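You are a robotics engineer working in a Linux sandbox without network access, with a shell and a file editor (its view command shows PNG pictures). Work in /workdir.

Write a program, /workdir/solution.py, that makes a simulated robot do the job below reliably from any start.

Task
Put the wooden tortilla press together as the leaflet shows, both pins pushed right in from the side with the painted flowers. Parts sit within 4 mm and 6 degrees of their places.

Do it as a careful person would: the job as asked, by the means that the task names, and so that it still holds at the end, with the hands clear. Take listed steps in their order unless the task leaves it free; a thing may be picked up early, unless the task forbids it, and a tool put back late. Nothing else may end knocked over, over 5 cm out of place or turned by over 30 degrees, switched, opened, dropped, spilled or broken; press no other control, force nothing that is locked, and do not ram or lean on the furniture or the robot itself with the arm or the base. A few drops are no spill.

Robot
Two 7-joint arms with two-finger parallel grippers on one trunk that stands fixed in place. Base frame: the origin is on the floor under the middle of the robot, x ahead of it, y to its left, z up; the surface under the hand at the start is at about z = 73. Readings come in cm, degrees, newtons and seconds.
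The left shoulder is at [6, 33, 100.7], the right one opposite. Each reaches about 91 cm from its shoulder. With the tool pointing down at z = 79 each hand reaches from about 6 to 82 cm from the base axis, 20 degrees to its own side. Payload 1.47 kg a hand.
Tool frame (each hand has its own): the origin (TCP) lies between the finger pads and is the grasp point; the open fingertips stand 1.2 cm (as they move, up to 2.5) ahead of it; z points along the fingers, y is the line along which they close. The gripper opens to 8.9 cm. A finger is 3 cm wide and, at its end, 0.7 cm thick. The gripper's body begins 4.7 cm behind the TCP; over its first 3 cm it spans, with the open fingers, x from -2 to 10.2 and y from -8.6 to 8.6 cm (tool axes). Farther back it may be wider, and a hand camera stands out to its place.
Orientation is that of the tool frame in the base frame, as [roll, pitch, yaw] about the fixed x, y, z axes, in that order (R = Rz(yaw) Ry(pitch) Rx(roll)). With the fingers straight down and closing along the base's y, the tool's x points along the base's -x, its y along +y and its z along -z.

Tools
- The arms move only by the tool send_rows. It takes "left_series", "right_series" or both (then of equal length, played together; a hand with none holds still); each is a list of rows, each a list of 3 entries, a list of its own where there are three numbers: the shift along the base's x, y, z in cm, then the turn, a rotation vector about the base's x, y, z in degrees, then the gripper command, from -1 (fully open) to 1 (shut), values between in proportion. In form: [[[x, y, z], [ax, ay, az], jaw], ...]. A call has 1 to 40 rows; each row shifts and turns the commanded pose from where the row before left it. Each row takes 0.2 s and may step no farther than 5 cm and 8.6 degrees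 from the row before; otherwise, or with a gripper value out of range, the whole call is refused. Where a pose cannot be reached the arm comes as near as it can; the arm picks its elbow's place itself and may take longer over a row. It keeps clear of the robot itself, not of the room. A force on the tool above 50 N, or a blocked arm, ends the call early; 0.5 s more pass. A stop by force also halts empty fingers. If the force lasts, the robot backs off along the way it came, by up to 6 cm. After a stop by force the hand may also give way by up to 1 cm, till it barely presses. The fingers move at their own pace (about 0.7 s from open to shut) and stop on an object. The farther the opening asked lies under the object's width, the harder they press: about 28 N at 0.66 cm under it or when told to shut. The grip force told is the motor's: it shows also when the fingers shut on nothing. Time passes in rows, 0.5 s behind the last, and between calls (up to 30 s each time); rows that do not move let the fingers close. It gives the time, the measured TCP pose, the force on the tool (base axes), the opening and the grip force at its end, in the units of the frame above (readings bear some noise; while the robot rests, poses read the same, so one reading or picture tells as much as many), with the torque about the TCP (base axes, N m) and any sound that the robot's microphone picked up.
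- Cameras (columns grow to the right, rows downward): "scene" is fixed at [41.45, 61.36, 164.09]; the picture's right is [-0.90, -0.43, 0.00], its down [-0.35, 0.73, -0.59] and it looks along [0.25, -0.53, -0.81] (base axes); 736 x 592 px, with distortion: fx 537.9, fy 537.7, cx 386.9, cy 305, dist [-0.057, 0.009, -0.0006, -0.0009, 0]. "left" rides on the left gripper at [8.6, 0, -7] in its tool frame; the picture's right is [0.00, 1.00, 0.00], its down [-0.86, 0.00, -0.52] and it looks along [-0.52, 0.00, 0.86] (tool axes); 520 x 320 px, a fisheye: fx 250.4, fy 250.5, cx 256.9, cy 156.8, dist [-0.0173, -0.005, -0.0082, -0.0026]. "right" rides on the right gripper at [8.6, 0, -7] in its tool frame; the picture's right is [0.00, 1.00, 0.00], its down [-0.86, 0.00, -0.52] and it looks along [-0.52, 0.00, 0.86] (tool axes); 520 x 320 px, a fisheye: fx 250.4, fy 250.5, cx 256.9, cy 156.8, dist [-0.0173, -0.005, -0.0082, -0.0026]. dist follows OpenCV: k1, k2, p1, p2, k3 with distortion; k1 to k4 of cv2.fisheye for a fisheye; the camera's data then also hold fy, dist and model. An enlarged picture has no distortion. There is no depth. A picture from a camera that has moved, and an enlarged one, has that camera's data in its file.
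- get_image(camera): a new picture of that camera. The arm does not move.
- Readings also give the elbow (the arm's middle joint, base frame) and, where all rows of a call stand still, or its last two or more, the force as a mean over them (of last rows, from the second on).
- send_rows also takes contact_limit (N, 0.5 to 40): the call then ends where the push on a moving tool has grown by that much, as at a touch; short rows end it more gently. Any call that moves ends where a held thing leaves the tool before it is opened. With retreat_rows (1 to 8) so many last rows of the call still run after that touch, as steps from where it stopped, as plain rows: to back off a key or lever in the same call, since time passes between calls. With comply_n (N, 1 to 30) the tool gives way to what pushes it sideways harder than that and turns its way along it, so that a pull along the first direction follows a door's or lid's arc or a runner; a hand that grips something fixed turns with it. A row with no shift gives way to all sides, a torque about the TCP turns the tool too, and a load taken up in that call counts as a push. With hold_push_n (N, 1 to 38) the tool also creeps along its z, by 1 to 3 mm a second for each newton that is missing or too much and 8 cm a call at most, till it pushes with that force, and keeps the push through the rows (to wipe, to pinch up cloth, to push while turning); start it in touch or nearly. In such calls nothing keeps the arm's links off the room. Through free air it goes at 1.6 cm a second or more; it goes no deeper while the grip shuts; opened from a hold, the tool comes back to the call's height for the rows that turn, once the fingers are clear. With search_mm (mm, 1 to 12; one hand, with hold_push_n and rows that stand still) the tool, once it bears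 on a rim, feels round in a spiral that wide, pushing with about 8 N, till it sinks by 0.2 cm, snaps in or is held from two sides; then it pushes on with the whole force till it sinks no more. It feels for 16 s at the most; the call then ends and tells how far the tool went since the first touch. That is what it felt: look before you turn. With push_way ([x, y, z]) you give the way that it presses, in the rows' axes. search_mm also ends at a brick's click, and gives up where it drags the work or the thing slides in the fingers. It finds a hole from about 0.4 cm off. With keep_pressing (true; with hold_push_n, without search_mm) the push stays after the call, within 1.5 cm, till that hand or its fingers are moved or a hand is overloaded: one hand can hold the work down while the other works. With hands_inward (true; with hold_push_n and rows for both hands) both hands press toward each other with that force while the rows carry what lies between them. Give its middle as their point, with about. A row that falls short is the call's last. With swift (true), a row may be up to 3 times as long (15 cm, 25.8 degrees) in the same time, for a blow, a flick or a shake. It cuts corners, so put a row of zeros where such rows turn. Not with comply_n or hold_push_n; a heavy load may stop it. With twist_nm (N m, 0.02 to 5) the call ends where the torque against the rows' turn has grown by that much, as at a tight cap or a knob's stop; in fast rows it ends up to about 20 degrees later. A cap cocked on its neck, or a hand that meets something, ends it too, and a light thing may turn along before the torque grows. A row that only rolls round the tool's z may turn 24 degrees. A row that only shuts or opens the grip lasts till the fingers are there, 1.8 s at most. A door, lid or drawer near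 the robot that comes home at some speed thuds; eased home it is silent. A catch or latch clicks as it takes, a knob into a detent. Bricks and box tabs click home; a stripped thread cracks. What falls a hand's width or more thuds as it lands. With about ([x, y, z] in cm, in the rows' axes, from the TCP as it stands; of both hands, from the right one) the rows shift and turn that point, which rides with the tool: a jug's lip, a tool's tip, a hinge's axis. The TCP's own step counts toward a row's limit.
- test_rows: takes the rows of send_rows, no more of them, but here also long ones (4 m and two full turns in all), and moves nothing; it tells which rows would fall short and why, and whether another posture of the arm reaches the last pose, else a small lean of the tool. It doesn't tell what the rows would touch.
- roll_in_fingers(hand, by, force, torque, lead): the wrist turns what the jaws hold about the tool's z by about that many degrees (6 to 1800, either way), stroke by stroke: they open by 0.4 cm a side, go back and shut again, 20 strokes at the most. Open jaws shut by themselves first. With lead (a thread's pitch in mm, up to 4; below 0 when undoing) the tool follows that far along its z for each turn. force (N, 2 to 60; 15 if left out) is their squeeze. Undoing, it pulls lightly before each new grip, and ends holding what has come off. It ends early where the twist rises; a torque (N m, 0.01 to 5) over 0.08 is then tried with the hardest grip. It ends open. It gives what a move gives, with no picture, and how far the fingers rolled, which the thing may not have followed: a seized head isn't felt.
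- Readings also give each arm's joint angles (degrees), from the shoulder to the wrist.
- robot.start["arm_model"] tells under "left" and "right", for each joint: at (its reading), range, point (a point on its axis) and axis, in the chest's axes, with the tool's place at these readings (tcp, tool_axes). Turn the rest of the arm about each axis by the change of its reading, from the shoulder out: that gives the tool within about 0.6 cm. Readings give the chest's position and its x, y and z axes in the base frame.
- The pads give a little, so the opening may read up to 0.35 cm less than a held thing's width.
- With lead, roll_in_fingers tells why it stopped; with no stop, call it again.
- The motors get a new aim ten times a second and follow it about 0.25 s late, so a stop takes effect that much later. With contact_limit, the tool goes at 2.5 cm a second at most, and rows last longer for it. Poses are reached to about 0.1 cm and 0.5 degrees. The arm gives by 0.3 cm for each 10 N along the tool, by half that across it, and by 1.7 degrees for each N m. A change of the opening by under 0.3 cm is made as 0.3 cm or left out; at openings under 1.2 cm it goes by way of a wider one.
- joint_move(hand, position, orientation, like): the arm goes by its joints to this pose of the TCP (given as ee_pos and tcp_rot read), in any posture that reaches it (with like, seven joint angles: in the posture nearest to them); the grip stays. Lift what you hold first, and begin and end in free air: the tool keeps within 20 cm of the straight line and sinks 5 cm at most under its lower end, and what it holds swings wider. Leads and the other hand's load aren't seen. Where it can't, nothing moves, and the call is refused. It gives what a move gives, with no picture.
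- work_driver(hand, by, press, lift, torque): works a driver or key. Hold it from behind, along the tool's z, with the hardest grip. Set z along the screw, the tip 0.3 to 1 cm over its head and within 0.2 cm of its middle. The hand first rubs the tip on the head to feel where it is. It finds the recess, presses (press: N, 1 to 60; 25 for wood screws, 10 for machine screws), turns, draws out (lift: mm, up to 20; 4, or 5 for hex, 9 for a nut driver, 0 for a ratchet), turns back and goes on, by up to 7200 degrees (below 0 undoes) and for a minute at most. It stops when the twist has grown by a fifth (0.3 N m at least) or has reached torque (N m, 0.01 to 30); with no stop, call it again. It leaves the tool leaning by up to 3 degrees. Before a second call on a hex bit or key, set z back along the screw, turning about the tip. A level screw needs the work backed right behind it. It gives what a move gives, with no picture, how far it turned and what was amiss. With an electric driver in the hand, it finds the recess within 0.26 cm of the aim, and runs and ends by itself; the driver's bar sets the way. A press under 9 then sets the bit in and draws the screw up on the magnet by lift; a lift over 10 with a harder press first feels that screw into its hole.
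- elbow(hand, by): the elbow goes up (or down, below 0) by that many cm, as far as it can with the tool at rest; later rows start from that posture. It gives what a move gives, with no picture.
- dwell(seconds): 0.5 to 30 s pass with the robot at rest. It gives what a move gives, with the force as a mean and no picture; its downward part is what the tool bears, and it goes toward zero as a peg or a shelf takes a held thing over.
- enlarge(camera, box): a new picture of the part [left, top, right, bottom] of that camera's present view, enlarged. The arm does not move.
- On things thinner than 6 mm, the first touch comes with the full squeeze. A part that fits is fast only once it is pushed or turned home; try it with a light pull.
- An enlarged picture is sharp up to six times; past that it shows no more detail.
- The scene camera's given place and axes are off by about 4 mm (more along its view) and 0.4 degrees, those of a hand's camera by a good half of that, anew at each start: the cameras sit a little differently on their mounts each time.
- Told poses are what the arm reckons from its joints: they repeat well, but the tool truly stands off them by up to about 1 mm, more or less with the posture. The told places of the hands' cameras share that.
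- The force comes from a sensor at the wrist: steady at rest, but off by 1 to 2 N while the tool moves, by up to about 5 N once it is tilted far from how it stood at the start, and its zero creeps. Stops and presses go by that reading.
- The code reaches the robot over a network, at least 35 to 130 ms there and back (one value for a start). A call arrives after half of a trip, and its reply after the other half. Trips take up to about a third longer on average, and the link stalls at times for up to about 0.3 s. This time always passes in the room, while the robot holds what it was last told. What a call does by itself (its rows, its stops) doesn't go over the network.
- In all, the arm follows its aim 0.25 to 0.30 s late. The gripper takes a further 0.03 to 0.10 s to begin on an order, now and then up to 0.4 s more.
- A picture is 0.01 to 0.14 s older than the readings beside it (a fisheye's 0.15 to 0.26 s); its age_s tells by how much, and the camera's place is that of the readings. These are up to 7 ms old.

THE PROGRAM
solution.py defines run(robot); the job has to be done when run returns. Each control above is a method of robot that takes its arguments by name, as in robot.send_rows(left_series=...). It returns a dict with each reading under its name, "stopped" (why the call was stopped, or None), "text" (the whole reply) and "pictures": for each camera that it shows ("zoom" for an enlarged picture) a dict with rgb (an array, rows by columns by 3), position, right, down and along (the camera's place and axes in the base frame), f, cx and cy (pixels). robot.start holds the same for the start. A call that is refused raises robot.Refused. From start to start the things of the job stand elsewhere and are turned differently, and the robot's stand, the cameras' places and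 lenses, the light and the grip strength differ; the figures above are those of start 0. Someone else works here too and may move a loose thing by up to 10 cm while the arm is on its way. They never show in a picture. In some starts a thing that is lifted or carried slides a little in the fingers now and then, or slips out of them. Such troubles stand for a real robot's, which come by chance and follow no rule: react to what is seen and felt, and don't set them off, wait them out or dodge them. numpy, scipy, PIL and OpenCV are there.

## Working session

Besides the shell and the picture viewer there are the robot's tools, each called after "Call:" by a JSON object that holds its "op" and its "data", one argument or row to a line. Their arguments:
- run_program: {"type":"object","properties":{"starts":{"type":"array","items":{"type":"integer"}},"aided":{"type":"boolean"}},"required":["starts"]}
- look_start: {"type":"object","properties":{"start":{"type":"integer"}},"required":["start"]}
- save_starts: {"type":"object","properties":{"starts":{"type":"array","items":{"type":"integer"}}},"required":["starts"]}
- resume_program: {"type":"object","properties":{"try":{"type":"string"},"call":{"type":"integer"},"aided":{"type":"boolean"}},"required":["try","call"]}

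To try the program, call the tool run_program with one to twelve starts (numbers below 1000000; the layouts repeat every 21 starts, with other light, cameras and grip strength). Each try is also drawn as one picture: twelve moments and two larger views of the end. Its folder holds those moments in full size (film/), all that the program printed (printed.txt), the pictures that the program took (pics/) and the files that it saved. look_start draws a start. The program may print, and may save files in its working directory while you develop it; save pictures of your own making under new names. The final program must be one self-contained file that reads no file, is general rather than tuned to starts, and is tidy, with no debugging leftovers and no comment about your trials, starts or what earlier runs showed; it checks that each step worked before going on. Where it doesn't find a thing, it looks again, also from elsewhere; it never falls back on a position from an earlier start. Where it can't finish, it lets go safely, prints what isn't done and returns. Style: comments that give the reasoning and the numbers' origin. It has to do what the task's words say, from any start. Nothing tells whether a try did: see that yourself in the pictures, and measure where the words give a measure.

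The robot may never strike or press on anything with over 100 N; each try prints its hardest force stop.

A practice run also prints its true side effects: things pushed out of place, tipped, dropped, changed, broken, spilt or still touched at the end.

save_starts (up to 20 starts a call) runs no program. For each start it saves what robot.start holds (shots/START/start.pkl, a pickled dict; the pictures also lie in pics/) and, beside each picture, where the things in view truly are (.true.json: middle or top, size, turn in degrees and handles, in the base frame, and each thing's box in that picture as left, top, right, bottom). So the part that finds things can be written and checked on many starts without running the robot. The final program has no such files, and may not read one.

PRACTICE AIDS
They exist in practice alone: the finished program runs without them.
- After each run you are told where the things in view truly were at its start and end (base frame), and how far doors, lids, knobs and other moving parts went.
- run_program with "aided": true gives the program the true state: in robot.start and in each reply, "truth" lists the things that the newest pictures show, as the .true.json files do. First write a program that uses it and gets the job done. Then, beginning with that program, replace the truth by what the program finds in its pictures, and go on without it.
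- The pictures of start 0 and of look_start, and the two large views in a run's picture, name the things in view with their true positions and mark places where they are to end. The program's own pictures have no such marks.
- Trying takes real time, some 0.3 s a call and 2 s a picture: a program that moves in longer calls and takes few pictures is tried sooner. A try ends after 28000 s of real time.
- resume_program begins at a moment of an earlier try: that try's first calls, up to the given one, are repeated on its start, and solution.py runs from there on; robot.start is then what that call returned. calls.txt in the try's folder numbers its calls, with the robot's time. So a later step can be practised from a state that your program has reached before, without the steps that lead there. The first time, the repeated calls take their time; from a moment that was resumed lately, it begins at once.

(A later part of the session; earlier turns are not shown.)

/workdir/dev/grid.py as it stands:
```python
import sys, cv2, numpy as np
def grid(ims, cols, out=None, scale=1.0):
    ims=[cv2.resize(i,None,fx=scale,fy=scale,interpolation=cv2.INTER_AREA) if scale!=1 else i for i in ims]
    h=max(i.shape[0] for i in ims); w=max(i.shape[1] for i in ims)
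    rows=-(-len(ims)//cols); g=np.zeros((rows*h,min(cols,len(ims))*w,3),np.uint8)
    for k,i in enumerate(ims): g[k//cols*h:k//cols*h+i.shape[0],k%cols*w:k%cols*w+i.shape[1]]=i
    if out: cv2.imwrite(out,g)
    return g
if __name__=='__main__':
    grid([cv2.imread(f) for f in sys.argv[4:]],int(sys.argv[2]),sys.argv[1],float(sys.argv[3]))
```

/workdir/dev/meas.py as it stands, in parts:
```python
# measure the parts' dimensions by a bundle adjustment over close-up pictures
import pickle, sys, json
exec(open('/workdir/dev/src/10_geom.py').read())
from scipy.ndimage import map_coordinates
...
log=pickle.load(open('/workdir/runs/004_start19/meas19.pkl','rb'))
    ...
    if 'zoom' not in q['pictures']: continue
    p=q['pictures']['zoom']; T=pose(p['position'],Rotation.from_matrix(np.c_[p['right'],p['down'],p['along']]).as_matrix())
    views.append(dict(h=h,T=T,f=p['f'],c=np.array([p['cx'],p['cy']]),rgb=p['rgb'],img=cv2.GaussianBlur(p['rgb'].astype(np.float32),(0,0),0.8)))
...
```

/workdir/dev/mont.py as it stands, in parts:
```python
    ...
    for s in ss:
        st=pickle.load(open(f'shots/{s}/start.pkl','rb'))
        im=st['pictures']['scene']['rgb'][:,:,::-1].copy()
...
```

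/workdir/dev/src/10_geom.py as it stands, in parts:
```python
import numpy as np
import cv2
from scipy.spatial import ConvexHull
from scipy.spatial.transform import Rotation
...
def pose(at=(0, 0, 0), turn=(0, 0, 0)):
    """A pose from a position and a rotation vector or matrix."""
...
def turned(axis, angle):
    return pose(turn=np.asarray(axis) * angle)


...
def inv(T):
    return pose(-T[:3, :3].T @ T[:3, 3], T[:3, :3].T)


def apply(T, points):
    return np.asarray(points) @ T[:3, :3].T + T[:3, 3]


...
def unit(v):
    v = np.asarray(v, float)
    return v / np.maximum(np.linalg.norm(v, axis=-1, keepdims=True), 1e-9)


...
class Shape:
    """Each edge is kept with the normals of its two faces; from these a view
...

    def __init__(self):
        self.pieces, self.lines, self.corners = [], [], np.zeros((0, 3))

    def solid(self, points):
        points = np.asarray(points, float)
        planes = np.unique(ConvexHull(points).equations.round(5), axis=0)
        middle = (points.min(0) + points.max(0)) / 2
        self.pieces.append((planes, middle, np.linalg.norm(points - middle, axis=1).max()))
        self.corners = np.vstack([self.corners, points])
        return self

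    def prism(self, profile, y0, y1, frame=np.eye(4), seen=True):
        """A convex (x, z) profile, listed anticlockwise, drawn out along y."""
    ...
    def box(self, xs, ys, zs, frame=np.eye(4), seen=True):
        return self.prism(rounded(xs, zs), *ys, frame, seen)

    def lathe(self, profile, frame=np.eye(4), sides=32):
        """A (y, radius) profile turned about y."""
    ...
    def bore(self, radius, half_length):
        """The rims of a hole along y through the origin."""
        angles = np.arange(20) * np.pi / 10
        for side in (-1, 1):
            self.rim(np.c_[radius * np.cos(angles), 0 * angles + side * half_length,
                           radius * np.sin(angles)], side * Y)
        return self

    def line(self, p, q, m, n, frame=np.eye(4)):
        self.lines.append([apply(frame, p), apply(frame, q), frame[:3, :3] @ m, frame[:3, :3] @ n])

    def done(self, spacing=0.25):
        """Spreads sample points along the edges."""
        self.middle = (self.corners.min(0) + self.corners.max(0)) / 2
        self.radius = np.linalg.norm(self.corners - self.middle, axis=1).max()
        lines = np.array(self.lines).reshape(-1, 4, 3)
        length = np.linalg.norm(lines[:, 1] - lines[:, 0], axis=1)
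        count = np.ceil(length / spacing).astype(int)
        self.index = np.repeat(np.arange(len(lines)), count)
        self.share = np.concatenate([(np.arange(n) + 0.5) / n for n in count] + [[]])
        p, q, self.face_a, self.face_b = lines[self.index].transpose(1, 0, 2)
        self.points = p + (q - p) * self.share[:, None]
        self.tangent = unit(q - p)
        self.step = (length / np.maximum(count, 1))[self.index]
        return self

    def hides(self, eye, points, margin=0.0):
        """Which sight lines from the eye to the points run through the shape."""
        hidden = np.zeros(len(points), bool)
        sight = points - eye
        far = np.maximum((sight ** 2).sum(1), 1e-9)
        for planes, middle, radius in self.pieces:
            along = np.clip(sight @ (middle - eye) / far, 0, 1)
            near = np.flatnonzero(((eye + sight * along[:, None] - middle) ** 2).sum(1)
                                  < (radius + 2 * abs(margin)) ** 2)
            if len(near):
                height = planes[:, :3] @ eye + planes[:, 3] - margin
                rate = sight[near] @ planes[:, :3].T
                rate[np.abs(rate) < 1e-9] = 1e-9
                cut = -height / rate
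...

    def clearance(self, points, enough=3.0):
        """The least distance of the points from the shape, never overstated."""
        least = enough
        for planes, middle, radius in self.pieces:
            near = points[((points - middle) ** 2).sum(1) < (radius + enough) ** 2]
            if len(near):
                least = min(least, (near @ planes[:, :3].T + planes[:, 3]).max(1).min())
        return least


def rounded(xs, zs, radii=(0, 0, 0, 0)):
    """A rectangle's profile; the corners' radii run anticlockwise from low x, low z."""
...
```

View /workdir/dev/g.png

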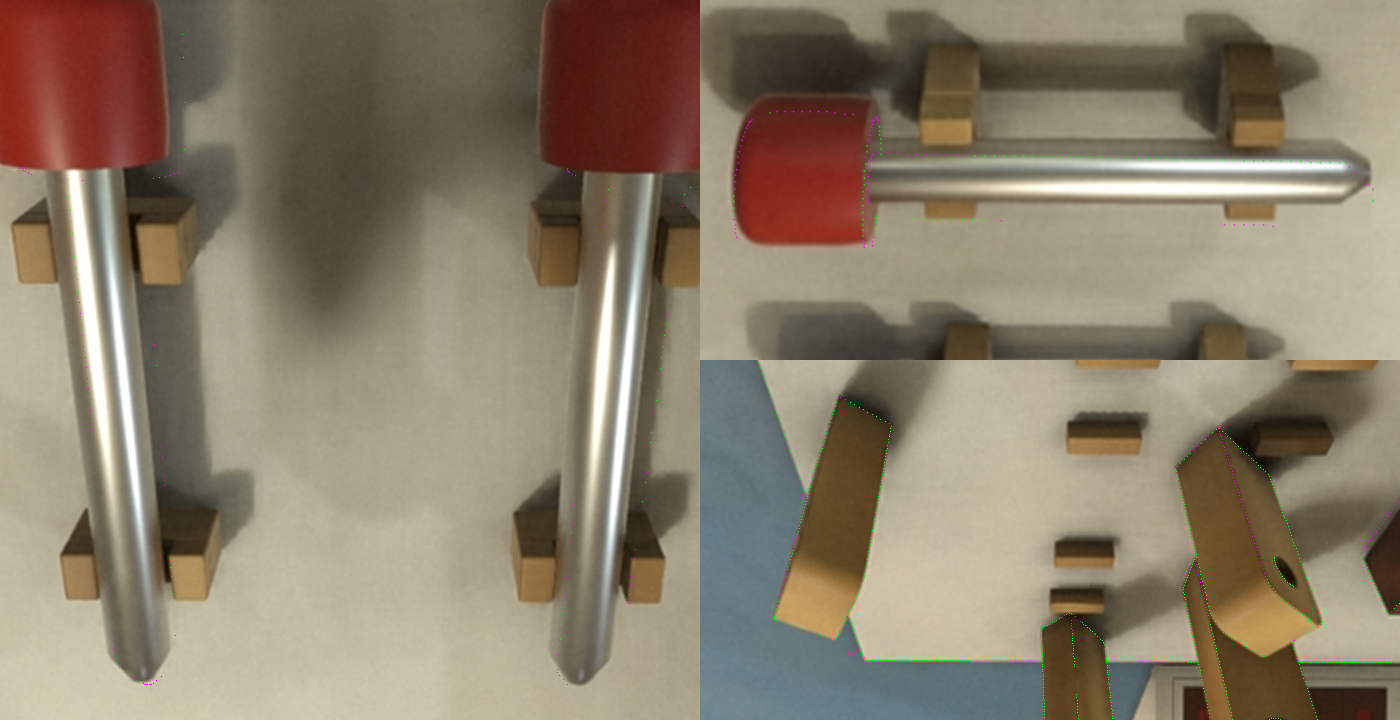

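```bash
cd /workdir
cat > dev/col.py <<'EOF'
import pickle, json
exec(open('/workdir/dev/src/10_geom.py').read())
def proj(p,P):
    q=(P-p['position'])@np.c_[p['right'],p['down'],p['along']]; d=p['dist']
    if p['model']=='fisheye':
        u=cv2.fisheye.projectPoints(q[None],np.zeros(3),np.zeros(3),np.array([[p['f'],0,p['cx']],[0,p['fy'],p['cy']],[0,0,1]]),np.array(d))[0][0]
    else: u=cv2.projectPoints(q,np.zeros(3),np.zeros(3),np.array([[p['f'],0,p['cx']],[0,p['fy'],p['cy']],[0,0,1]]),np.array(d))[0][:,0]
    return u
rng=np.random.default_rng(0)
out=[np.full((700,700,3),255,np.uint8) for _ in range(2)]
cols=dict(post=(0,160,255),lever=(0,200,200),plate=(0,0,120),base=(120,0,120),pin=(0,0,255),board=(128,128,128),table=(255,100,0))
for s in range(20):
    st=pickle.load(open(f'shots/{s}/start.pkl','rb')); th=json.load(open(f'shots/{s}/pics/000_scene.true.json'))['things']
    pin=[t for t in th if t['name']=='press pin'][0]['centre']; b=np.array([pin[0]+11.6,pin[1]+20.1,77.3])
    for cam,p in st['pictures'].items():
        def samp(P):
            u=np.round(proj(p,P)).astype(int); H,W=p['rgb'].shape[:2]; u=u[(u>=0).all(1)&(u[:,0]<W)&(u[:,1]<H)]
            return p['rgb'][u[:,1],u[:,0]].astype(float)
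        U=lambda n,*r: rng.uniform(-1,1,(n,3))*r
        S={'board':samp(b+[-2,0,-3.4]+U(2000,17,36,0)),'base':samp(b+U(100,8,14,0)),'table':samp(b+[-28,0,-4.3]+U(100,6,40,0))}
        for t in th:
            T=pose(t['centre'],Z*t['yaw']); k=t['name'].split()[-1]
            r={'post':(.3,.3,2),'lever':(8,.3,.3),'plate':(7,7,0),'pin':(.2,.2,.2)}.get(k)
            if r: S[k]=np.vstack([S.get(k,np.zeros((0,3))),samp(apply(T,U(25,*r)+([0,-4,0] if k=='pin' else 0)))])
        B=S['board']; sat=(B.max(1)-B.min(1))/(B.max(1)+1); w=np.median(B[(sat<.3)&(B.max(1)>80)],0)
        if s<10: print(s,cam,w,'|',*[f'{k}{np.median(S[k],0).astype(int)}' for k in('post','plate','pin') if len(S[k])])
        for k,c in S.items():
            for o,ww in zip(out,(np.ones(3),w/w[1])):
                l=np.log(c[:100]/ww+4); 
                for a,bb in zip(l[:,0]-l[:,1],l[:,1]-l[:,2]): 
                    i,j=int(450-bb*300),int(200+a*300)
                    if 0<=i<700 and 0<=j<700: o[i,j]=cols[k]
for o in out:
    for v in np.arange(-.5,1.6,.25):
        cv2.putText(o,'%.2f'%v,(int(200+v*300),690),0,.35,0); cv2.putText(o,'%.2f'%v,(0,int(450-v*300)),0,.35,0)
        o[680:,int(200+v*300)]=0; o[int(450-v*300),:10]=0
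cv2.imwrite('dev/g.png',np.hstack(out))
EOF
python3 dev/col.py
```

```text
0 scene [168. 181. 169.] | post[88 77 44] plate[83 71 58] pin[93 41 33]
0 right [229. 210. 183.] | post[119  84  45] plate[87 55 43] pin[175  62  51]
0 left [206. 194. 171.] | post[43 43 39] plate[45 40 33] pin[156  71  60]
1 scene [149. 140. 122.] | post[79 60 30] plate[67 44 32] pin[110  42  34]
1 right [184. 176. 156.] | post[85 63 34] plate[76 47 32] pin[140  54  45]
1 left [210. 198. 176.] | post[56 45 31] plate[85 53 38] pin[145  75  66]
2 scene [177. 172. 150.] | post[94 72 41] plate[76 52 41] pin[92 40 31]
2 right [217. 210. 183.] | post[114  84  43] plate[147 132 123] pin[151  57  47]
2 left [212. 214. 191.] | post[114  92  51] plate[91 67 50] pin[119  60  48]
3 scene [205. 184. 154.] | post[104  75  41] plate[88 56 41] pin[104  51  37]
3 right [212. 204. 176.] | post[125  93  49] plate[94 52 34] pin[167  61  50]
3 left [254. 246. 214.] | post[151 115  61] plate[130  89  62] pin[208  97  79]
4 scene [205. 195. 168.] | post[130 103  56] plate[153 146 131] pin[156  61  46]
4 right [193. 184. 158.] | post[92 67 34] plate[87 58 48] pin[181 100  89]
4 left [191. 179. 157.] | post[93 68 36] plate[98 62 48] pin[116  44  33]
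5 scene [170. 164. 137.] | post[92 71 37] plate[79 53 36] pin[116  40  28]
5 right [197. 189. 164.] | post[114  87  47] plate[110  73  56] pin[189  96  81]
5 left [219. 211. 185.] | post[129 100  55] plate[98 65 49] pin[170  75  64]
6 scene [229. 210. 180.] | post[140 105  61] plate[114  73  53] pin[190  71  60]
6 right [221. 211. 188.] | post[124  93  52] plate[127 109  99] pin[209 101  89]
6 left [223. 204. 176.] | post[132  95  51] plate[85 53 37] pin[158  61  47]
7 scene [165. 160. 141.] | post[90 69 39] plate[77 49 35] pin[140  68  58]
7 right [230. 214. 185.] | post[121  85  44] plate[121  92  81] pin[183  83  68]
7 left [197. 183. 158.] | post[105  75  39] plate[64 41 31] pin[111  43  32]
8 scene [160. 151. 134.] | post[102  79  51] plate[72 49 39] pin[124  51  44]
8 right [169. 158. 143.] | post[85 63 33] plate[142 134 129] pin[147  76  70]
8 left [186. 172. 154.] | post[113  85  47] plate[90 61 47] pin[174  89  78]
9 scene [211. 200. 173.] | post[115  86  48] plate[97 66 49] pin[163  62  52]
9 right [192. 181. 157.] | post[102  75  36] plate[138 123 119] pin[164  60  49]
9 left [209. 201. 175.] | post[44 43 37] plate[81 53 46] pin[166  77  67]
```

View /workdir/dev/g.png

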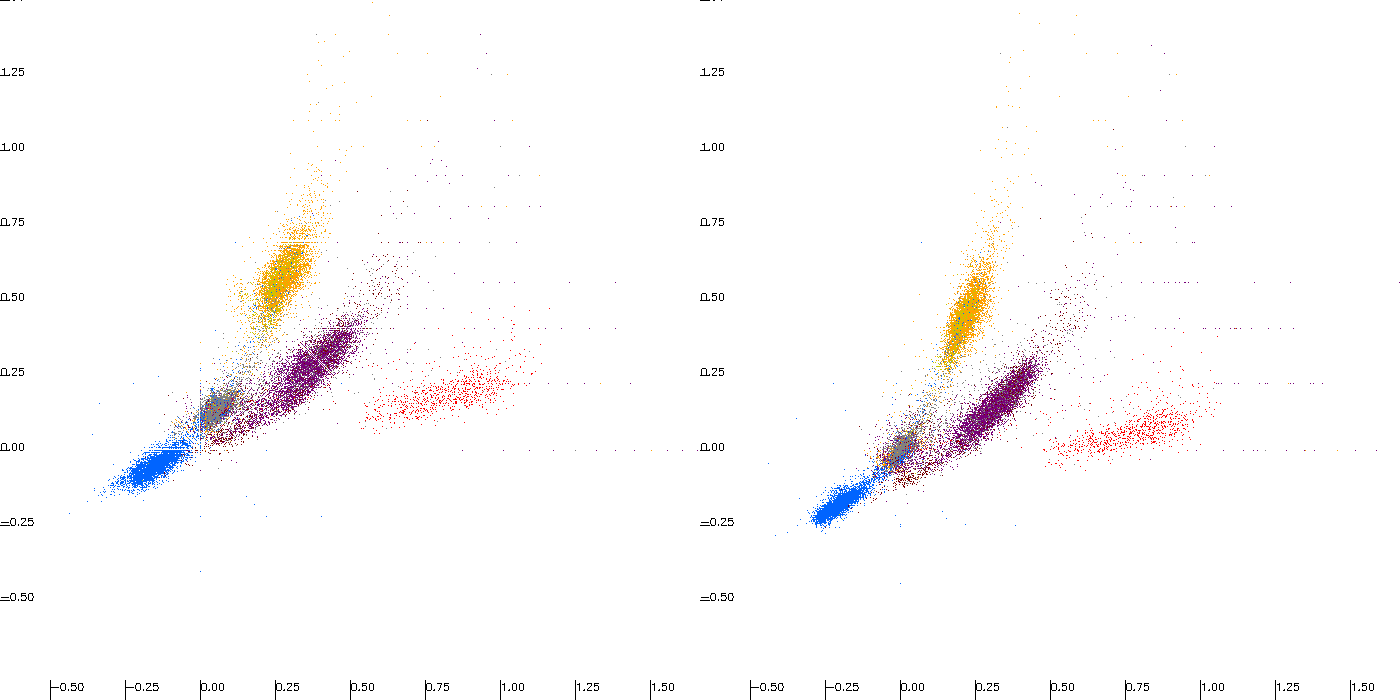

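```bash
cd /workdir; python3 - <<'EOF'
import pickle
exec(open('/workdir/dev/src/10_geom.py').read())
for s in range(0,20,2):
    st=pickle.load(open(f'shots/{s}/start.pkl','rb'))
    for h in ('left','right'):
        T=pose(st[h+'_ee_pos'],Rotation.from_euler('xyz',st[h+'_tcp_rot'],degrees=True).as_matrix()); p=st['pictures'][h]
        print(s,h,apply(inv(T),p['position']).round(2),(T[:3,:3].T@p['along']).round(3),p['f'],p['cx'],p['cy'],p['rgb'].shape[:2],end=' | ')
    print(st['pictures']['scene']['f'],st['pictures']['scene']['rgb'].shape)
EOF
cat > dev/src/20_models.py <<'EOF'


# --------------------------------------------------------------------------
# The kit. Press frame: origin in the middle of the base's top, x from the
# short posts to the tall ones, y away from the flowers (the way the pins go
# in), z up. A part's origin is the middle of its hole, a pin's is under its
# head, so that in the finished press all frames are parallel. The sizes are
# the product's own, measured in close-up pictures.
# --------------------------------------------------------------------------

PALE, DARK, RED, STEEL, WHITE = range(5)
HINGE_X, POST_Y = 11.3, 2.5          # the mortises' middles
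MORTISE_DEPTH = 2.5
PLATE_HINGE_Z, LEVER_HINGE_Z = 3.4, 6.1
POST_FACE_Y = POST_Y + 0.9           # a pin's head ends against this face
POST_TOP = 1.6                       # above the hole
HEAD_LENGTH, SHAFT_LENGTH = 1.85, 7.95
BOARD_Z, TABLE_Z = -3.4, -4.3


def make_post(length):
    # The edges are eased, so that the post looks 0.2 mm smaller on each side
    # than its 3 x 1.8 cm, and the last 2.2 mm of the foot are chamfered.
    foot = POST_TOP - length
    post = Shape(PALE).prism(rounded((-1.478, 1.478), (foot + 0.22, POST_TOP), (0, 0, 0.66, 0.66)),
                             -0.88, 0.88)
    post.box((-1.3, 1.3), (-0.7, 0.7), (foot, foot + 0.3), seen=False)
    return post.bore(0.54, 0.88).done()


def make_base():
    base = Shape(DARK).box((-14.5, 14.5), (-8.6, 8.6), (BOARD_Z, 0))
    rim = np.array([[-1, -1, 0], [1, -1, 0], [1, 1, 0], [-1, 1, 0]]) * [1.543, 0.962, 0]
    for x in (-HINGE_X, HINGE_X):
        for y in (-POST_Y, POST_Y):
            base.rim(rim + [x, y, 0], Z)
    return base.done()


def make_fittings():
    """The cleats and the pins' rests on the board."""
    fittings = Shape(PALE)
    for x in (20.0, 26.0):
        for y in (0.7, 3.3, 8.2, 10.8):
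            fittings.box((x - 1.1, x + 1.1), (y - 0.3, y + 0.3), (BOARD_Z, BOARD_Z + 0.9), seen=False)
    for x in (20.1, 27.1):
        for y in (-13.2, -8.4):
            fittings.box((x - 1.15, x + 1.15), (y - 0.4, y + 0.4), (BOARD_Z, BOARD_Z + 1.8), seen=False)
    return fittings.done()


BASE = make_base()
FITTINGS = make_fittings()
BOARD = Shape(WHITE).box((-37, 37), (-20, 16), (TABLE_Z, BOARD_Z)).done()
TABLE = Shape().box((-90, 90), (-52, 45), (TABLE_Z - 4, TABLE_Z), seen=False).done()
LEAFLET = Shape(WHITE).box((-20, 20), (0, 0.4), (0, 29)).done()
LEAFLET_PLACE = pose((0, 17.0, TABLE_Z), -X * 22)
SHORT_POST, TALL_POST = make_post(7.5), make_post(10.2)
PLATE = (Shape(DARK).box((3.12, 19.42), (-8.16, 8.16), (-3.4, -1.4))
         .prism(rounded((-1.5, 19.2), (-1.4, 1.4), (0.7, 0, 0.7, 0.7)), -1.487, 1.487)
         .bore(0.56, 1.487).done())
LEVER = (Shape(PALE).prism(rounded((-18.3, 1.39), (-1.29, 1.29), (0, 0.7, 0.7, 0)), -1.49, 1.49)
         .lathe([(18.3, 1.23), (19.6, 0.96), (22.3, 1.12), (25.8, 1.24), (27.7, 1.2), (28.25, 0.98)],
                turned(Z, 90))
         .bore(0.56, 1.49).done())
PIN = (Shape(RED).lathe([(-HEAD_LENGTH, 0.85), (0.1 - HEAD_LENGTH, 1.02), (0.35 - HEAD_LENGTH, 1.15),
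                         (-0.6, 1.15), (0, 1.05)])
       .made_of(STEEL).lathe([(0, 0.48), (SHAFT_LENGTH - 0.5, 0.48), (SHAFT_LENGTH, 0.16)]).done())


# --------------------------------------------------------------------------
# The hand, in its tool frame
# --------------------------------------------------------------------------

FULL_OPENING = 8.89


def fingertip(opening):
    """How far the tips stand ahead of the TCP. Each finger swings on a 5.5 cm
    link, which takes it from 1.2 cm when open to 2.5 cm when nearly shut."""
    return np.sqrt(5.5 ** 2 - (opening / 2 - 0.9) ** 2) - 3.0


@functools.lru_cache(maxsize=None)
def hand_shape(opening):
    hand, tip, pad = Shape(), fingertip(opening), opening / 2

    def both_sides(*slices):
        for side in (-1, 1):
            hand.solid([(x * half_width, side * y, z) for half_width, y, z in slices for x in (-1, 1)])

    both_sides((1.5, pad, tip), (1.5, pad + 0.7, tip), (1.5, pad, tip - 4), (1.5, pad + 0.7, tip - 4))
    both_sides((0.9, pad + 0.7, tip - 0.9), (0.9, pad + 1.1, tip - 0.9), (1.1, pad + 0.3, tip - 5.3),
               (1.1, pad + 1.9, tip - 3.9), (1.1, pad + 0.3, tip - 2))
    both_sides((1.6, pad + 0.3, tip - 4.1), (1.6, pad + 1.8, tip - 3.9), (1.6, pad + 3.6, tip - 5.5),
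               (1.6, pad + 4.1, tip - 6.6), (1.6, 4.6, -9.5), (1.6, 1.3, -7.5))
    hand.solid([(x * half_width, y * half_span, z) for x in (-1, 1) for y in (-1, 1)
                for half_width, half_span, z in ((2, 3.2, -4.7), (2.4, 5.0, -8), (3.8, 4.6, -11), (3.8, 3.8, -15))])
    hand.box((6.8, 10.8), (-1.9, 1.9), (-9.8, -5.2), seen=False)     # the camera
    hand.box((2.0, 8.0), (-1.0, 1.0), (-10.5, -7.6), seen=False)      # and its bracket
    hand.box((-4.6, 4.6), (-4.6, 4.6), (-30, -15), seen=False)        # the wrist
    return hand.done()
EOF
python3 - <<'EOF'
import re
p='/workdir/dev/src/10_geom.py'; s=open(p).read()
s=s.replace("import numpy as np\nimport cv2\n","import functools\nimport itertools\n\nimport cv2\nimport numpy as np\n")
s=s.replace('''    def __init__(self):
        self.pieces, self.lines, self.corners = [], [], np.zeros((0, 3))

    def solid(self, points):
        points = np.asarray(points, float)
        planes = np.unique(ConvexHull(points).equations.round(5), axis=0)
        middle = (points.min(0) + points.max(0)) / 2
        self.pieces.append((planes, middle, np.linalg.norm(points - middle, axis=1).max()))
        self.corners = np.vstack([self.corners, points])
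        return self
''','''    def __init__(self, material=None):
        self.material = self.current = material
        self.pieces, self.hulls, self.lines, self.line_materials = [], [], [], []

    def made_of(self, material):
        """Sets the material of what is added from here on."""
        self.current = material
        return self

    def solid(self, points):
        hull = ConvexHull(points)
        middle = (hull.min_bound + hull.max_bound) / 2
        self.pieces.append((np.unique(hull.equations.round(5), axis=0), middle,
                            np.linalg.norm(hull.points - middle, axis=1).max()))
        self.hulls.append(hull)
        return self
''')
s=s.replace('''frame[:3, :3] @ m, frame[:3, :3] @ n])
''','''frame[:3, :3] @ m, frame[:3, :3] @ n])
        self.line_materials.append(self.current)
''')
s=s.replace('''        self.middle = (self.corners.min(0)''','''        self.corners = np.vstack([hull.points for hull in self.hulls])
        self.middle = (self.corners.min(0)''')
s=s.replace('''        self.step = (length / np.maximum(count, 1))[self.index]
        return self
''','''        self.step = (length / np.maximum(count, 1))[self.index]
        self.materials = np.array(self.line_materials)[self.index]
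        return self

    @functools.cached_property
    def skin(self):
        """Points on the pieces' faces, about 0.6 cm apart, for collision checks."""
        points = []
        for hull in self.hulls:
            for a, b, c in hull.points[hull.simplices]:
                n = int(max(np.linalg.norm([a - b, b - c, c - a], axis=1)) / 0.4) + 1
                i, j = np.triu_indices(n + 1)
                points.append(a + np.outer(i / n, b - a) + np.outer(1 - j / n, c - a))
        points = np.vstack([self.corners] + points)
        return points[np.unique(np.round(points / 0.6), axis=0, return_index=True)[1]]
''')
s=s.replace('''    def clearance(self, points, enough=3.0):
        """The least distance of the points from the shape, never overstated."""
        least = enough
        for planes, middle, radius in self.pieces:
            near = points[((points - middle) ** 2).sum(1) < (radius + enough) ** 2]
            if len(near):
                least = min(least, (near @ planes[:, :3].T + planes[:, 3]).max(1).min())
        return least
''','''    def distances(self, points, enough=3.0):
        """The points' distances from the shape (below 0 inside), never overstated."""
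        least = np.full(len(points), float(enough))
        for planes, middle, radius in self.pieces:
            near = np.flatnonzero(((points - middle) ** 2).sum(1) < (radius + enough) ** 2)
            least[near] = np.minimum(least[near], (points[near] @ planes[:, :3].T + planes[:, 3]).max(1))
        return least
''')
open(p,'w').write(s)
EOF
cat > dev/src/30_vision.py <<'EOF'


# --------------------------------------------------------------------------
# Pictures, and the fit of known shapes to the edges in them
# --------------------------------------------------------------------------

def soft(value, width):
    return np.clip(0.5 + value / width, 0, 1)


def chroma(rgb):
    """Log ratios red/green and green/blue: they don't change in a shadow."""
    log = np.log(np.maximum(rgb, 0) + 5)
    return log[..., :2] - log[..., 1:]


class Estimate:
    """A pose to be fitted: T0 moved about a pivot, with a spread (cm, degrees)
    for each of the six ways along and about the given axes."""

    def __init__(self, T0, shift, turn, pivot=(0, 0, 0), axes=np.eye(3), shape=None):
        self.T0, self.shape, self.frame = T0, shape, pose(apply(T0, pivot), axes)
        self.sigma = np.r_[np.broadcast_to(shift, 3), np.broadcast_to(turn, 3)]
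        self.x = np.zeros(6)
        self.support, self.seen, self.spread = 0.0, 0.0, self.sigma

    @property
    def T(self):
        return self.frame @ pose(self.x[:3], self.x[3:]) @ inv(self.frame) @ self.T0


def loose(shape, T, shift, turn, axes=np.eye(3)):
    return Estimate(T, shift, turn, shape.middle, axes, shape)


class Camera:
    """What is learnt about one camera: its colour cast and how it really sits."""

    def __init__(self, on_hand):
        self.on_hand = on_hand
        self.white = np.array([0.05, 0.12])       # warm room light, till the board has been seen
        error = 0.25 if on_hand else 0.45         # cm and degrees, from the robot's description
        self.mount = Estimate(np.eye(4), error, error)


class View:
    def __init__(self, picture, camera, robot_bodies):
        self.picture, self.camera, self.robot_bodies = picture, camera, robot_bodies
        axes = np.c_[picture["right"], picture["down"], picture["along"]]
        self.told = pose(picture["position"], Rotation.from_matrix(axes).as_matrix())
        self.image = cv2.GaussianBlur(picture["rgb"].astype(np.float32), (0, 0), 0.7)
        self.size = np.array(self.image.shape[1::-1])
        self.f = np.array([picture["f"], picture.get("fy", picture["f"])])
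        # An arm stands up to 1 mm off its told pose, differently in each posture.
        self.wobble = Estimate(np.eye(4), *[0.05 if camera.on_hand else 0.002] * 2)
        self.maps_white = None

    @property
    def T(self):
        return self.told @ self.camera.mount.T @ self.wobble.T

    def project(self, points):
        """Pixels of the points, and which of them lie in the picture."""
        q = apply(inv(self.T), points)
        p, model = self.picture, self.picture.get("model")
        ahead = q[:, 2] > 0.35 * np.hypot(q[:, 0], q[:, 1]) + 0.5
        xy = q[:, :2] / np.maximum(q[:, 2:], 0.1)
        r2 = (xy ** 2).sum(1, keepdims=True) + 1e-12
        if model == "fisheye":
            theta = np.arctan(np.sqrt(r2))
            xy = xy * theta * np.polyval([*p["dist"][::-1], 1], theta ** 2) / np.sqrt(r2)
            ahead &= theta[:, 0] < 1.0            # the image circle ends there
        elif model:
            k1, k2, p1, p2, k3 = p["dist"]
            xy = (xy * np.polyval([k3, k2, k1, 1], r2) + 2 * xy[:, :1] * xy[:, 1:] * [p1, p2]
                  + (r2 + 2 * xy ** 2) * [p2, p1])
            ahead &= r2[:, 0] < 1.5
        pixels = xy * self.f + [p["cx"], p["cy"]]
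        return pixels, ahead & (pixels > 2).all(1) & (pixels < self.size - 3).all(1)

    def unhidden(self, points, bodies, margin=-0.04):
        """Which points neither the bodies nor the robot hide."""
        eye, clear = self.T[:3, 3], np.ones(len(points), bool)
        for group, extra in ((self.robot_bodies, 0.08), (bodies, margin)):
            for shape, T in group:
                back = inv(T)
                clear[clear] = ~shape.hides(apply(back, eye), apply(back, points[clear]), extra)
        return clear

    @property
    def maps(self):
        """For each pixel and material, how well the colour fits (0 to 1).

        Against the board's white, redness (the first ratio less the second) is
        under -0.1 for the pale wood, 0.1 to 0.25 for the dark wood and over
        0.5 for the pins' heads. Steel and board are both grey."""
        if self.maps_white is not self.camera.white:
            self.maps_white = self.camera.white
            a, b = np.moveaxis(chroma(self.image) - self.camera.white.astype(np.float32), 2, 0)
            lit = soft(self.image.max(2) - 22, 12)
            pale = soft(b - 0.2, 0.12) * soft(b - a - 0.01, 0.08) * soft(a - 0.05, 0.08)
            dark = soft(a - b - 0.075, 0.06) * soft(0.38 - a + b, 0.12) * soft(a - 0.02, 0.08)
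            red = soft(a - b - 0.4, 0.14)
            grey = soft(0.16 - np.hypot(a, b), 0.14)
            self._maps = [pale * lit, dark * lit, red * lit, grey, grey * lit]
        return self._maps

    def sample(self, image, pixels):
        pixels = pixels.astype(np.float32)
        return cv2.remap(image, pixels[..., 0], pixels[..., 1], cv2.INTER_LINEAR,
                         borderMode=cv2.BORDER_REPLICATE)

    def lookup(self, image, points, bodies):
        """The image's values at the points, and which of these are in sight."""
        pixels, seen = self.project(points)
        seen[seen] = self.unhidden(points[seen], bodies)
        column, row = np.round(pixels.clip(0, self.size - 1)).astype(int).T
        return image[row, column], seen


class Edges:
    """The edge points of one shape in one view, each with the three likeliest
    steps in the picture along its normal."""

    def __init__(self, view, target, bodies, reach):
        self.view, self.target = view, target
        shape, T = target.shape, target.T
        sight = unit(apply(inv(T), view.T[:3, 3]) - shape.points)
        a, b = (shape.face_a * sight).sum(1), (shape.face_b * sight).sum(1)
        rim = ~shape.face_b.any(1)
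        outline = (a * b < 0) & ~rim
        crease = ((shape.face_a * shape.face_b).sum(1) < 0.7) & (a > 0.15) & (b > 0.15)
        chosen = np.flatnonzero(outline | crease | (rim & (a > 0.2)))
        points = apply(T, shape.points[chosen])
        pixels, seen = view.project(points)
        seen[seen] = view.unhidden(points[seen], bodies)
        chosen, points, pixels = chosen[seen], points[seen], pixels[seen]
        self.count = len(chosen)
        if not self.count:
            return
        tangent = (view.project(points + 0.01 * shape.tangent[chosen] @ T[:3, :3].T)[0] - pixels) * 100
        self.length = np.linalg.norm(tangent, axis=1) * shape.step[chosen]
        tangent = unit(tangent)
        normal = tangent[:, ::-1] * [-1, 1]
        outward = (shape.face_a + shape.face_b)[chosen] @ T[:3, :3].T
        flip = ((view.project(points + 0.01 * outward)[0] - pixels) * normal).sum(1) < 0
        normal[flip] *= -1
        self.local, self.pixels, self.normal = shape.points[chosen], pixels, normal
        self.kind = np.where(outline, 0, np.where(rim, 1, 2))[chosen]
        self.scale = view.f[0] / np.linalg.norm(points - view.T[:3, 3], axis=1)    # pixels per cm
        self.search(shape.materials[chosen], tangent, reach)

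    def search(self, materials, tangent, reach):
        view = self.view
        radius = int(np.clip(2.5 * reach * np.median(self.scale), 3, 70))
        offsets = np.arange(-radius - 5, radius + 6)
        line = self.pixels[:, None] + self.normal[:, None] * offsets[:, None]
        rgb = sum(view.sample(view.image, line + tangent[:, None] * k) for k in (-1.2, 0, 1.2)) / 3
        match = np.zeros(line.shape[:2], np.float32)
        for material in set(materials):
            match[materials == material] = view.sample(view.maps[material], line[materials == material])

        def at(values, k):
            return values[:, 5 + k:values.shape[1] - 5 + k]

        step = np.linalg.norm(np.gradient(rgb, axis=1), axis=2)
        level = 0.02 * rgb.mean(2) + 1.2
        # Steel mirrors the room in bright stripes; only its change of hue counts.
        steel = materials == STEEL
        step[steel] = np.linalg.norm(np.gradient(chroma(rgb[steel]), axis=1), axis=2) * 60
        level[steel] = 1.5
        inside = (at(match, -2) + at(match, -3) + at(match, -4)) / 3
        outside = (at(match, 2) + at(match, 3) + at(match, 4)) / 3
        kind = self.kind[:, None]
        colour = np.where(kind == 0, (0.03 + inside) * (1 - 0.7 * outside),
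                          np.where(kind == 1, 0.1 + 0.7 * np.maximum(inside, outside), 0.4 * inside * outside))
        colour[steel] = (inside * (inside - outside).clip(0, 1))[steel]
        left, mid, right = at(step, -1), at(step, 0), at(step, 1)
        strength = mid ** 2 / (mid ** 2 + at(level, 0) ** 2 * 2)
        weight = np.where((mid > left) & (mid >= right), strength * colour, 0)
        place = offsets[5:-5] + 0.5 * (left - right) / np.minimum(left - 2 * mid + right, -1e-6)
        best = np.argsort(-weight * np.exp(-(offsets[5:-5] / radius) ** 2), axis=1)[:, :3]
        self.weight = np.take_along_axis(weight, best, 1)
        self.place = np.take_along_axis(place, best, 1).clip(-100, 100)

    def misses(self):
        """Pixels from each edge point to its three candidates, and the points."""
        points = apply(self.target.T, self.local)
        pixels = self.view.project(points)[0]
        return self.place - ((pixels - self.pixels) * self.normal).sum(1, keepdims=True), points, pixels

    def equations(self, tolerance, columns):
        """Weighted residuals and their derivatives by each estimate in columns."""
        miss, points, pixels = self.misses()
        sigma = np.hypot(tolerance * self.scale, 0.5)
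        share = self.weight * np.exp(-0.5 * (miss / sigma[:, None]) ** 2)
        residual = (share * miss).sum(1) / (share.sum(1) + 1e-9)
        # Errors along an edge go together over some 12 pixels.
        weight = share.sum(1) / (share.sum(1) + 0.12) * np.minimum(self.length / 12, 1) / sigma ** 2
        slope = np.stack([((self.view.project(points + 0.01 * axis)[0] - pixels) * self.normal).sum(1)
                          for axis in (X, Y, Z)], 1) * 100
        jacobian = np.zeros((self.count, 6 * len(columns)))
        for k, estimate in enumerate(columns):
            if estimate is self.target:
                frame, sign = estimate.frame @ pose(estimate.x[:3]), 1
            elif estimate is self.view.wobble or estimate is self.view.camera.mount:
                frame, sign = self.view.T, -1
            else:
                continue
            turning = np.radians(np.cross(points - frame[:3, 3], slope))
            jacobian[:, 6 * k:6 * k + 6] = sign * np.c_[slope @ frame[:3, :3], turning @ frame[:3, :3]]
        return jacobian, residual, weight

    def support(self):
        """Length (cm) of the outline that the picture bears out, and of all of it."""
        miss = self.misses()[0]
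        near = np.abs(miss) < np.hypot(0.05 * self.scale, 0.9)[:, None]
        length = self.length / self.scale * (self.kind < 2)
        return length @ np.minimum((self.weight * near).max(1) / 0.3, 1), length.sum()


def fit(views, targets, bodies, reach=0.5, also=()):
    """Moves the targets (and the cameras' estimates in also) till their edges lie
    on those in the views. The search narrows from reach (cm) round by round.
    Each target gets its support (0 to 1), the outline seen (cm) and its spread."""
    columns = [*targets, *also]
    prior = np.concatenate([estimate.sigma for estimate in columns]) ** -2.0
    while True:
        hiding = list(bodies) + [(target.shape, target.T) for target in targets]
        groups = [Edges(view, target, hiding, reach) for view in views for target in targets]
        groups = [group for group in groups if group.count]
        for tolerance in reach * np.array([1, 1, 0.7, 0.5, 0.35]):
            normal = np.diag(prior)
            pull = -prior * np.concatenate([estimate.x for estimate in columns])
            for group in groups:
                jacobian, residual, weight = group.equations(tolerance, columns)
                normal += (jacobian.T * weight) @ jacobian
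                pull += (jacobian.T * weight) @ residual
            for estimate, change in zip(columns, np.linalg.solve(normal, pull).reshape(-1, 6)):
                estimate.x = estimate.x + change
        if reach < 0.06:
            break
        reach *= 0.5
    for target, spread in zip(targets, np.sqrt(np.diag(np.linalg.inv(normal))).reshape(-1, 6)):
        found, target.seen = np.sum([(0, 0)] + [g.support() for g in groups if g.target is target], 0)
        target.support, target.spread = found / max(target.seen, 3.0), spread
EOF
cat > dev/lib.py <<'EOF'
import glob, pickle, json, sys, time
sys.path.insert(0,'/workdir/dev')
from grid import grid
for f in sorted(glob.glob('/workdir/dev/src/*.py')): exec(compile(open(f).read(),f,'exec'))
np.set_printoptions(precision=2,suppress=True,linewidth=170)
def draw(view,bodies,hide=None,scale=1,col=(0,255,0),im=None):
    if im is None: im=cv2.resize(view.picture['rgb'][:,:,::-1],None,fx=scale,fy=scale,interpolation=cv2.INTER_CUBIC)
    for shape,T in bodies:
        if len(shape.points):
            e=Edges(view,loose(shape,T,1,1),bodies if hide is None else hide,0.05)
            if not e.count: continue
            good=((np.abs(e.misses()[0])<np.hypot(0.05*e.scale,.9)[:,None])*e.weight).max(1)>.15
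            for u,g in zip(e.pixels,good): cv2.circle(im,(int((u[0]+.5)*scale),int((u[1]+.5)*scale)),1 if scale>1 else 0,col if g else (255,0,255),-1)
        else:
            for h in shape.hulls:
                for k,sx in enumerate(h.simplices):
                    for j,nb in enumerate(h.neighbors[k]):
                        if nb>k and h.equations[k,:3]@h.equations[nb,:3]<.99:
                            a,b=h.points[np.delete(sx,j)]; u,ok=view.project(apply(T,np.linspace(a,b,40)))
                            for p in u[ok]: im[int(p[1]*scale),int(p[0]*scale)]=(255,255,0)
    return im
def tool_of(r,h): return pose(r[h+'_ee_pos'],Rotation.from_euler('xyz',r[h+'_tcp_rot'],degrees=True).as_matrix())
EOF
cat > dev/t1.py <<'EOF'
from lib import *
log=pickle.load(open('/workdir/runs/004_start19/meas19.pkl','rb'))
cams={h:Camera(h!='scene') for h in ('left','right','scene')}
views=[]
for h,q in log:
    if 'zoom' in q['pictures']:
        rb=[]
        if h!='scene':
            w=8.9 if len(views) not in (6,7,13) else 3.1
            T=pose(q['pictures']['zoom']['position'],np.c_[tuple(q['pictures']['zoom'][k] for k in('right','down','along'))])
            rb=[(hand_shape(w),tool_of(q,h))] if h+'_ee_pos' in q else []
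        views.append(View(q['pictures']['zoom'],cams[h],rb))
print(list(log[1][1].keys()))
P=pose((65.7,-.2,77.3),-Z*90)
base=loose(BASE,P,.02,.02); board=loose(BOARD,P,.3,.1)
t=time.time(); fit(views,[base],[],.6,[c.mount for c in cams.values()]+[v.wobble for v in views]); print(time.time()-t,base.support,base.seen)
for c in cams.values(): print(c.mount.x)
lf=loose(LEAFLET,P@LEAFLET_PLACE,2,5)
ims=[draw(views[k],[(BASE,P),(BOARD,P),(FITTINGS,P),(LEAFLET,lf.T)]+views[k].robot_bodies) for k in (11,13,15,16,12,22)]
grid([i[:520,:520] for i in ims],3,'/workdir/dev/g.png')
pickle.dump({h:c.mount.x for h,c in cams.items()},open('/workdir/dev/tmp/m19.pkl','wb'))
EOF
cd dev; python3 t1.py
```

```text
0 left [ 8.69  0.02 -6.93] [-0.517 -0.002  0.856] 250.4 256.9 156.8 (320, 520) | 0 right [ 8.46  0.03 -7.06] [-0.517 -0.001  0.856] 250.4 256.9 156.8 (320, 520) | 537.9 (592, 736, 3)
2 left [ 8.54  0.12 -6.97] [-0.517 -0.001  0.856] 250.4 256.9 156.8 (320, 520) | 2 right [ 8.57 -0.07 -7.05] [-0.518 -0.     0.855] 250.4 256.9 156.8 (320, 520) | 560.3 (592, 736, 3)
4 left [ 8.46  0.06 -6.94] [-0.517  0.     0.856] 250.4 256.9 156.8 (320, 520) | 4 right [ 8.61 -0.06 -7.05] [-0.517  0.     0.856] 250.4 256.9 156.8 (320, 520) | 582.0 (592, 736, 3)
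6 left [ 8.54 -0.09 -6.99] [-0.517 -0.001  0.856] 250.4 256.9 156.8 (320, 520) | 6 right [ 8.62  0.07 -7.07] [-0.518 -0.001  0.856] 250.4 256.9 156.8 (320, 520) | 619.5 (592, 736, 3)
8 left [ 8.65 -0.03 -6.97] [-0.518  0.001  0.855] 250.4 256.9 156.8 (320, 520) | 8 right [ 8.51  0.05 -7.04] [-0.518  0.001  0.855] 250.4 256.9 156.8 (320, 520) | 710.2 (592, 736, 3)
10 left [ 8.45 -0.02 -6.98] [-0.516  0.001  0.857] 250.4 256.9 156.8 (320, 520) | 10 right [ 8.66  0.01 -7.03] [-0.516  0.001  0.856] 250.4 256.9 156.8 (320, 520) | 683.9 (592, 736, 3)
12 left [ 8.55 -0.13 -6.99] [-0.516  0.001  0.856] 250.4 256.9 156.8 (320, 520) | 12 right [ 8.61  0.08 -7.09] [-0.516 -0.     0.857] 250.4 256.9 156.8 (320, 520) | 768.7 (592, 736, 3)
14 left [ 8.47  0.06 -6.97] [-0.519 -0.     0.855] 250.4 256.9 156.8 (320, 520) | 14 right [ 8.65 -0.08 -7.08] [-0.519 -0.001  0.855] 250.4 256.9 156.8 (320, 520) | 661.3 (592, 736, 3)
16 left [ 8.42 -0.07 -6.97] [-0.517 -0.     0.856] 250.4 256.9 156.8 (320, 520) | 16 right [ 8.68  0.04 -7.07] [-0.517 -0.001  0.856] 250.4 256.9 156.8 (320, 520) | 737.5 (592, 736, 3)
18 left [ 8.51 -0.08 -6.97] [-0.517 -0.001  0.856] 250.4 256.9 156.8 (320, 520) | 18 right [ 8.62  0.07 -7.03] [-0.517 -0.001  0.856] 250.4 256.9 156.8 (320, 520) | 511.2 (592, 736, 3)
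['stopped', 'text', '1.09 times; it has an f, cx and cy of its own', 'truth', 'pictures']
1.392467975616455 0.7677965444616491 1514.1606003809316
[ 0.37 -0.04 -0.53 -0.25 -0.06  0.01]
[ 0.23  0.26  0.07 -0.14 -0.03 -0.36]
[ 0.59  0.67 -0.21 -0.1   0.1   0.01]
```

View /workdir/dev/g.png

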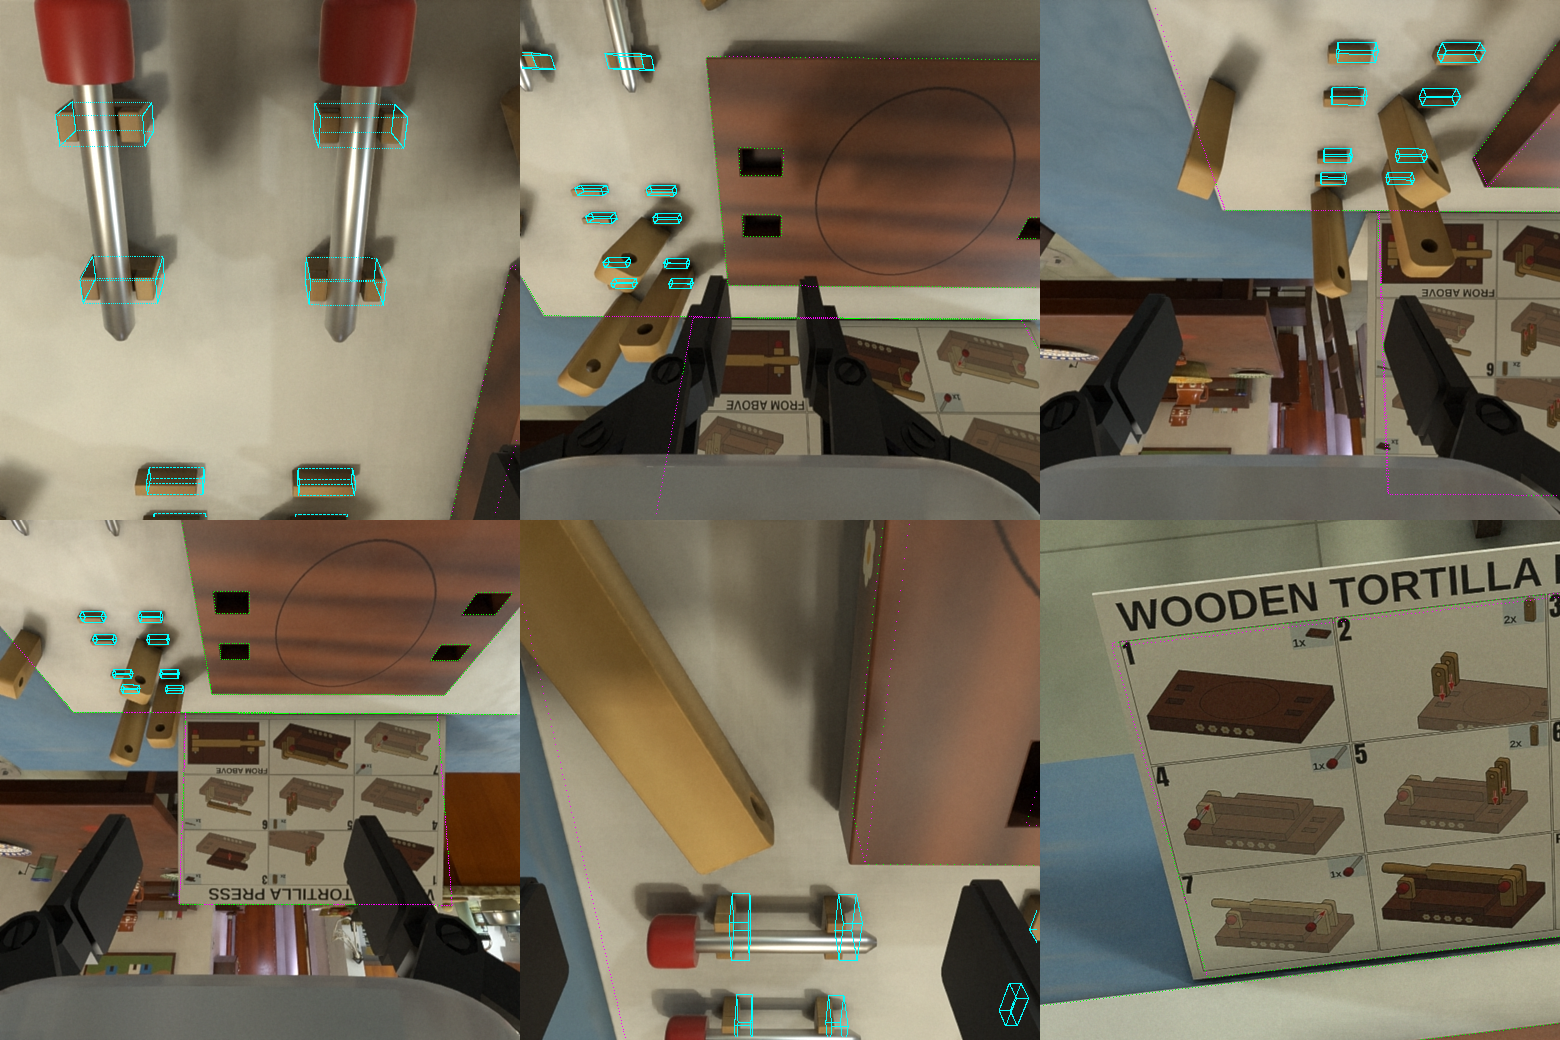

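```bash
cd /workdir/dev; cat > t2.py <<'EOF'
exec(open('t1.py').read().split("lf=loose")[0])
def ray(v,u):
    T=inv(P)@v.T; p=v.picture; return T[:3,3], T[:3,:3]@np.array([(u[0]-p['cx'])/p['f'],(u[1]-p['cy'])/p['f'],1])
def hit(v,u,ax,val):
    o,d=ray(v,u); return o+d*(val-o[ax])/d[ax]
def tri(*obs):
    A=0;b=0
    for v,u in obs:
        o,d=ray(v,u); d=unit(d); M=np.eye(3)-np.outer(d,d); A=A+M; b=b+M@o
    return np.linalg.solve(A,b)
print('leaf bottom',hit(views[22],(157,460),2,-4.3),hit(views[16],(180,197),2,-4.3),hit(views[16],(445,195),2,-4.3))
print('leaf top',hit(views[22],(53,74),0,-20.5),tri((views[22],(53,74)),(views[16],(443,384))))
for u in [(136,472),(204,472),(136,494),(204,494),(292,472),(354,472),(354,494)]: print('cleat',hit(views[11],u,2,-3.4+.8))
for u in [(57,113),(57,142),(147,113),(147,142),(82,273),(82,300),(155,273),(155,300)]: print('rest',hit(views[11],u,2,-3.4+1.7))
for u in [(1329-1040,52),(1370-1040,60),(1325-1040,97),(1362-1040,105),(1318-1040,156),(1347-1040,162),(1314-1040,179),(1343-1040,185)]: print('cleat',hit(views[15],u,2,-3.4+.8))
ims=[]
for k,w in ((3,8.9),(6,3.1),(14,8.9),(13,3.1)):
    v=views[k]; h='left' if k<8 else 'right'
    st=pickle.load(open('/workdir/shots/19/start.pkl','rb')); p=st['pictures'][h]
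    off=inv(tool_of(st,h))@View(p,cams[h],[]).told
    ims.append(draw(v,[(hand_shape(w),v.told@inv(off))],scale=2)[500:1000,:])
grid(ims,2,'g.png',.75)
EOF
python3 t2.py
```

```text
['stopped', 'text', '1.09 times; it has an f, cx and cy of its own', 'truth', 'pictures']
1.2244772911071777 0.7677965444616491 1514.1606003809316
[ 0.37 -0.04 -0.53 -0.25 -0.06  0.01]
[ 0.23  0.26  0.07 -0.14 -0.03 -0.36]
[ 0.59  0.67 -0.21 -0.1   0.1   0.01]
leaf bottom [-20.8   16.89  -4.3 ] [21.12 18.19 -4.3 ] [-21.56  17.41  -4.3 ]
leaf top [-20.5   30.21  24.42] [-21.    31.61  22.36]
cleat [27.47 -0.09 -2.6 ]
cleat [24.83 -0.12 -2.6 ]
cleat [27.57  1.08 -2.6 ]
cleat [24.87  1.05 -2.6 ]
cleat [21.41 -0.15 -2.6 ]
cleat [19.01 -0.17 -2.6 ]
cleat [18.9  1.  -2.6]
rest [ 28.23 -13.64  -1.7 ]
rest [ 28.34 -12.88  -1.7 ]
rest [ 25.84 -13.65  -1.7 ]
rest [ 25.9 -12.9  -1.7]
rest [28.18 -8.99 -1.7 ]
rest [28.3  -8.07 -1.7 ]
rest [25.97 -9.   -1.7 ]
rest [26.03 -8.08 -1.7 ]
cleat [27.65  0.53 -2.6 ]
cleat [25.22  0.93 -2.6 ]
cleat [27.6   3.13 -2.6 ]
cleat [25.07  3.66 -2.6 ]
cleat [27.64  7.96 -2.6 ]
cleat [25.2   8.57 -2.6 ]
cleat [27.77 10.54 -2.6 ]
cleat [25.08 11.28 -2.6 ]
```

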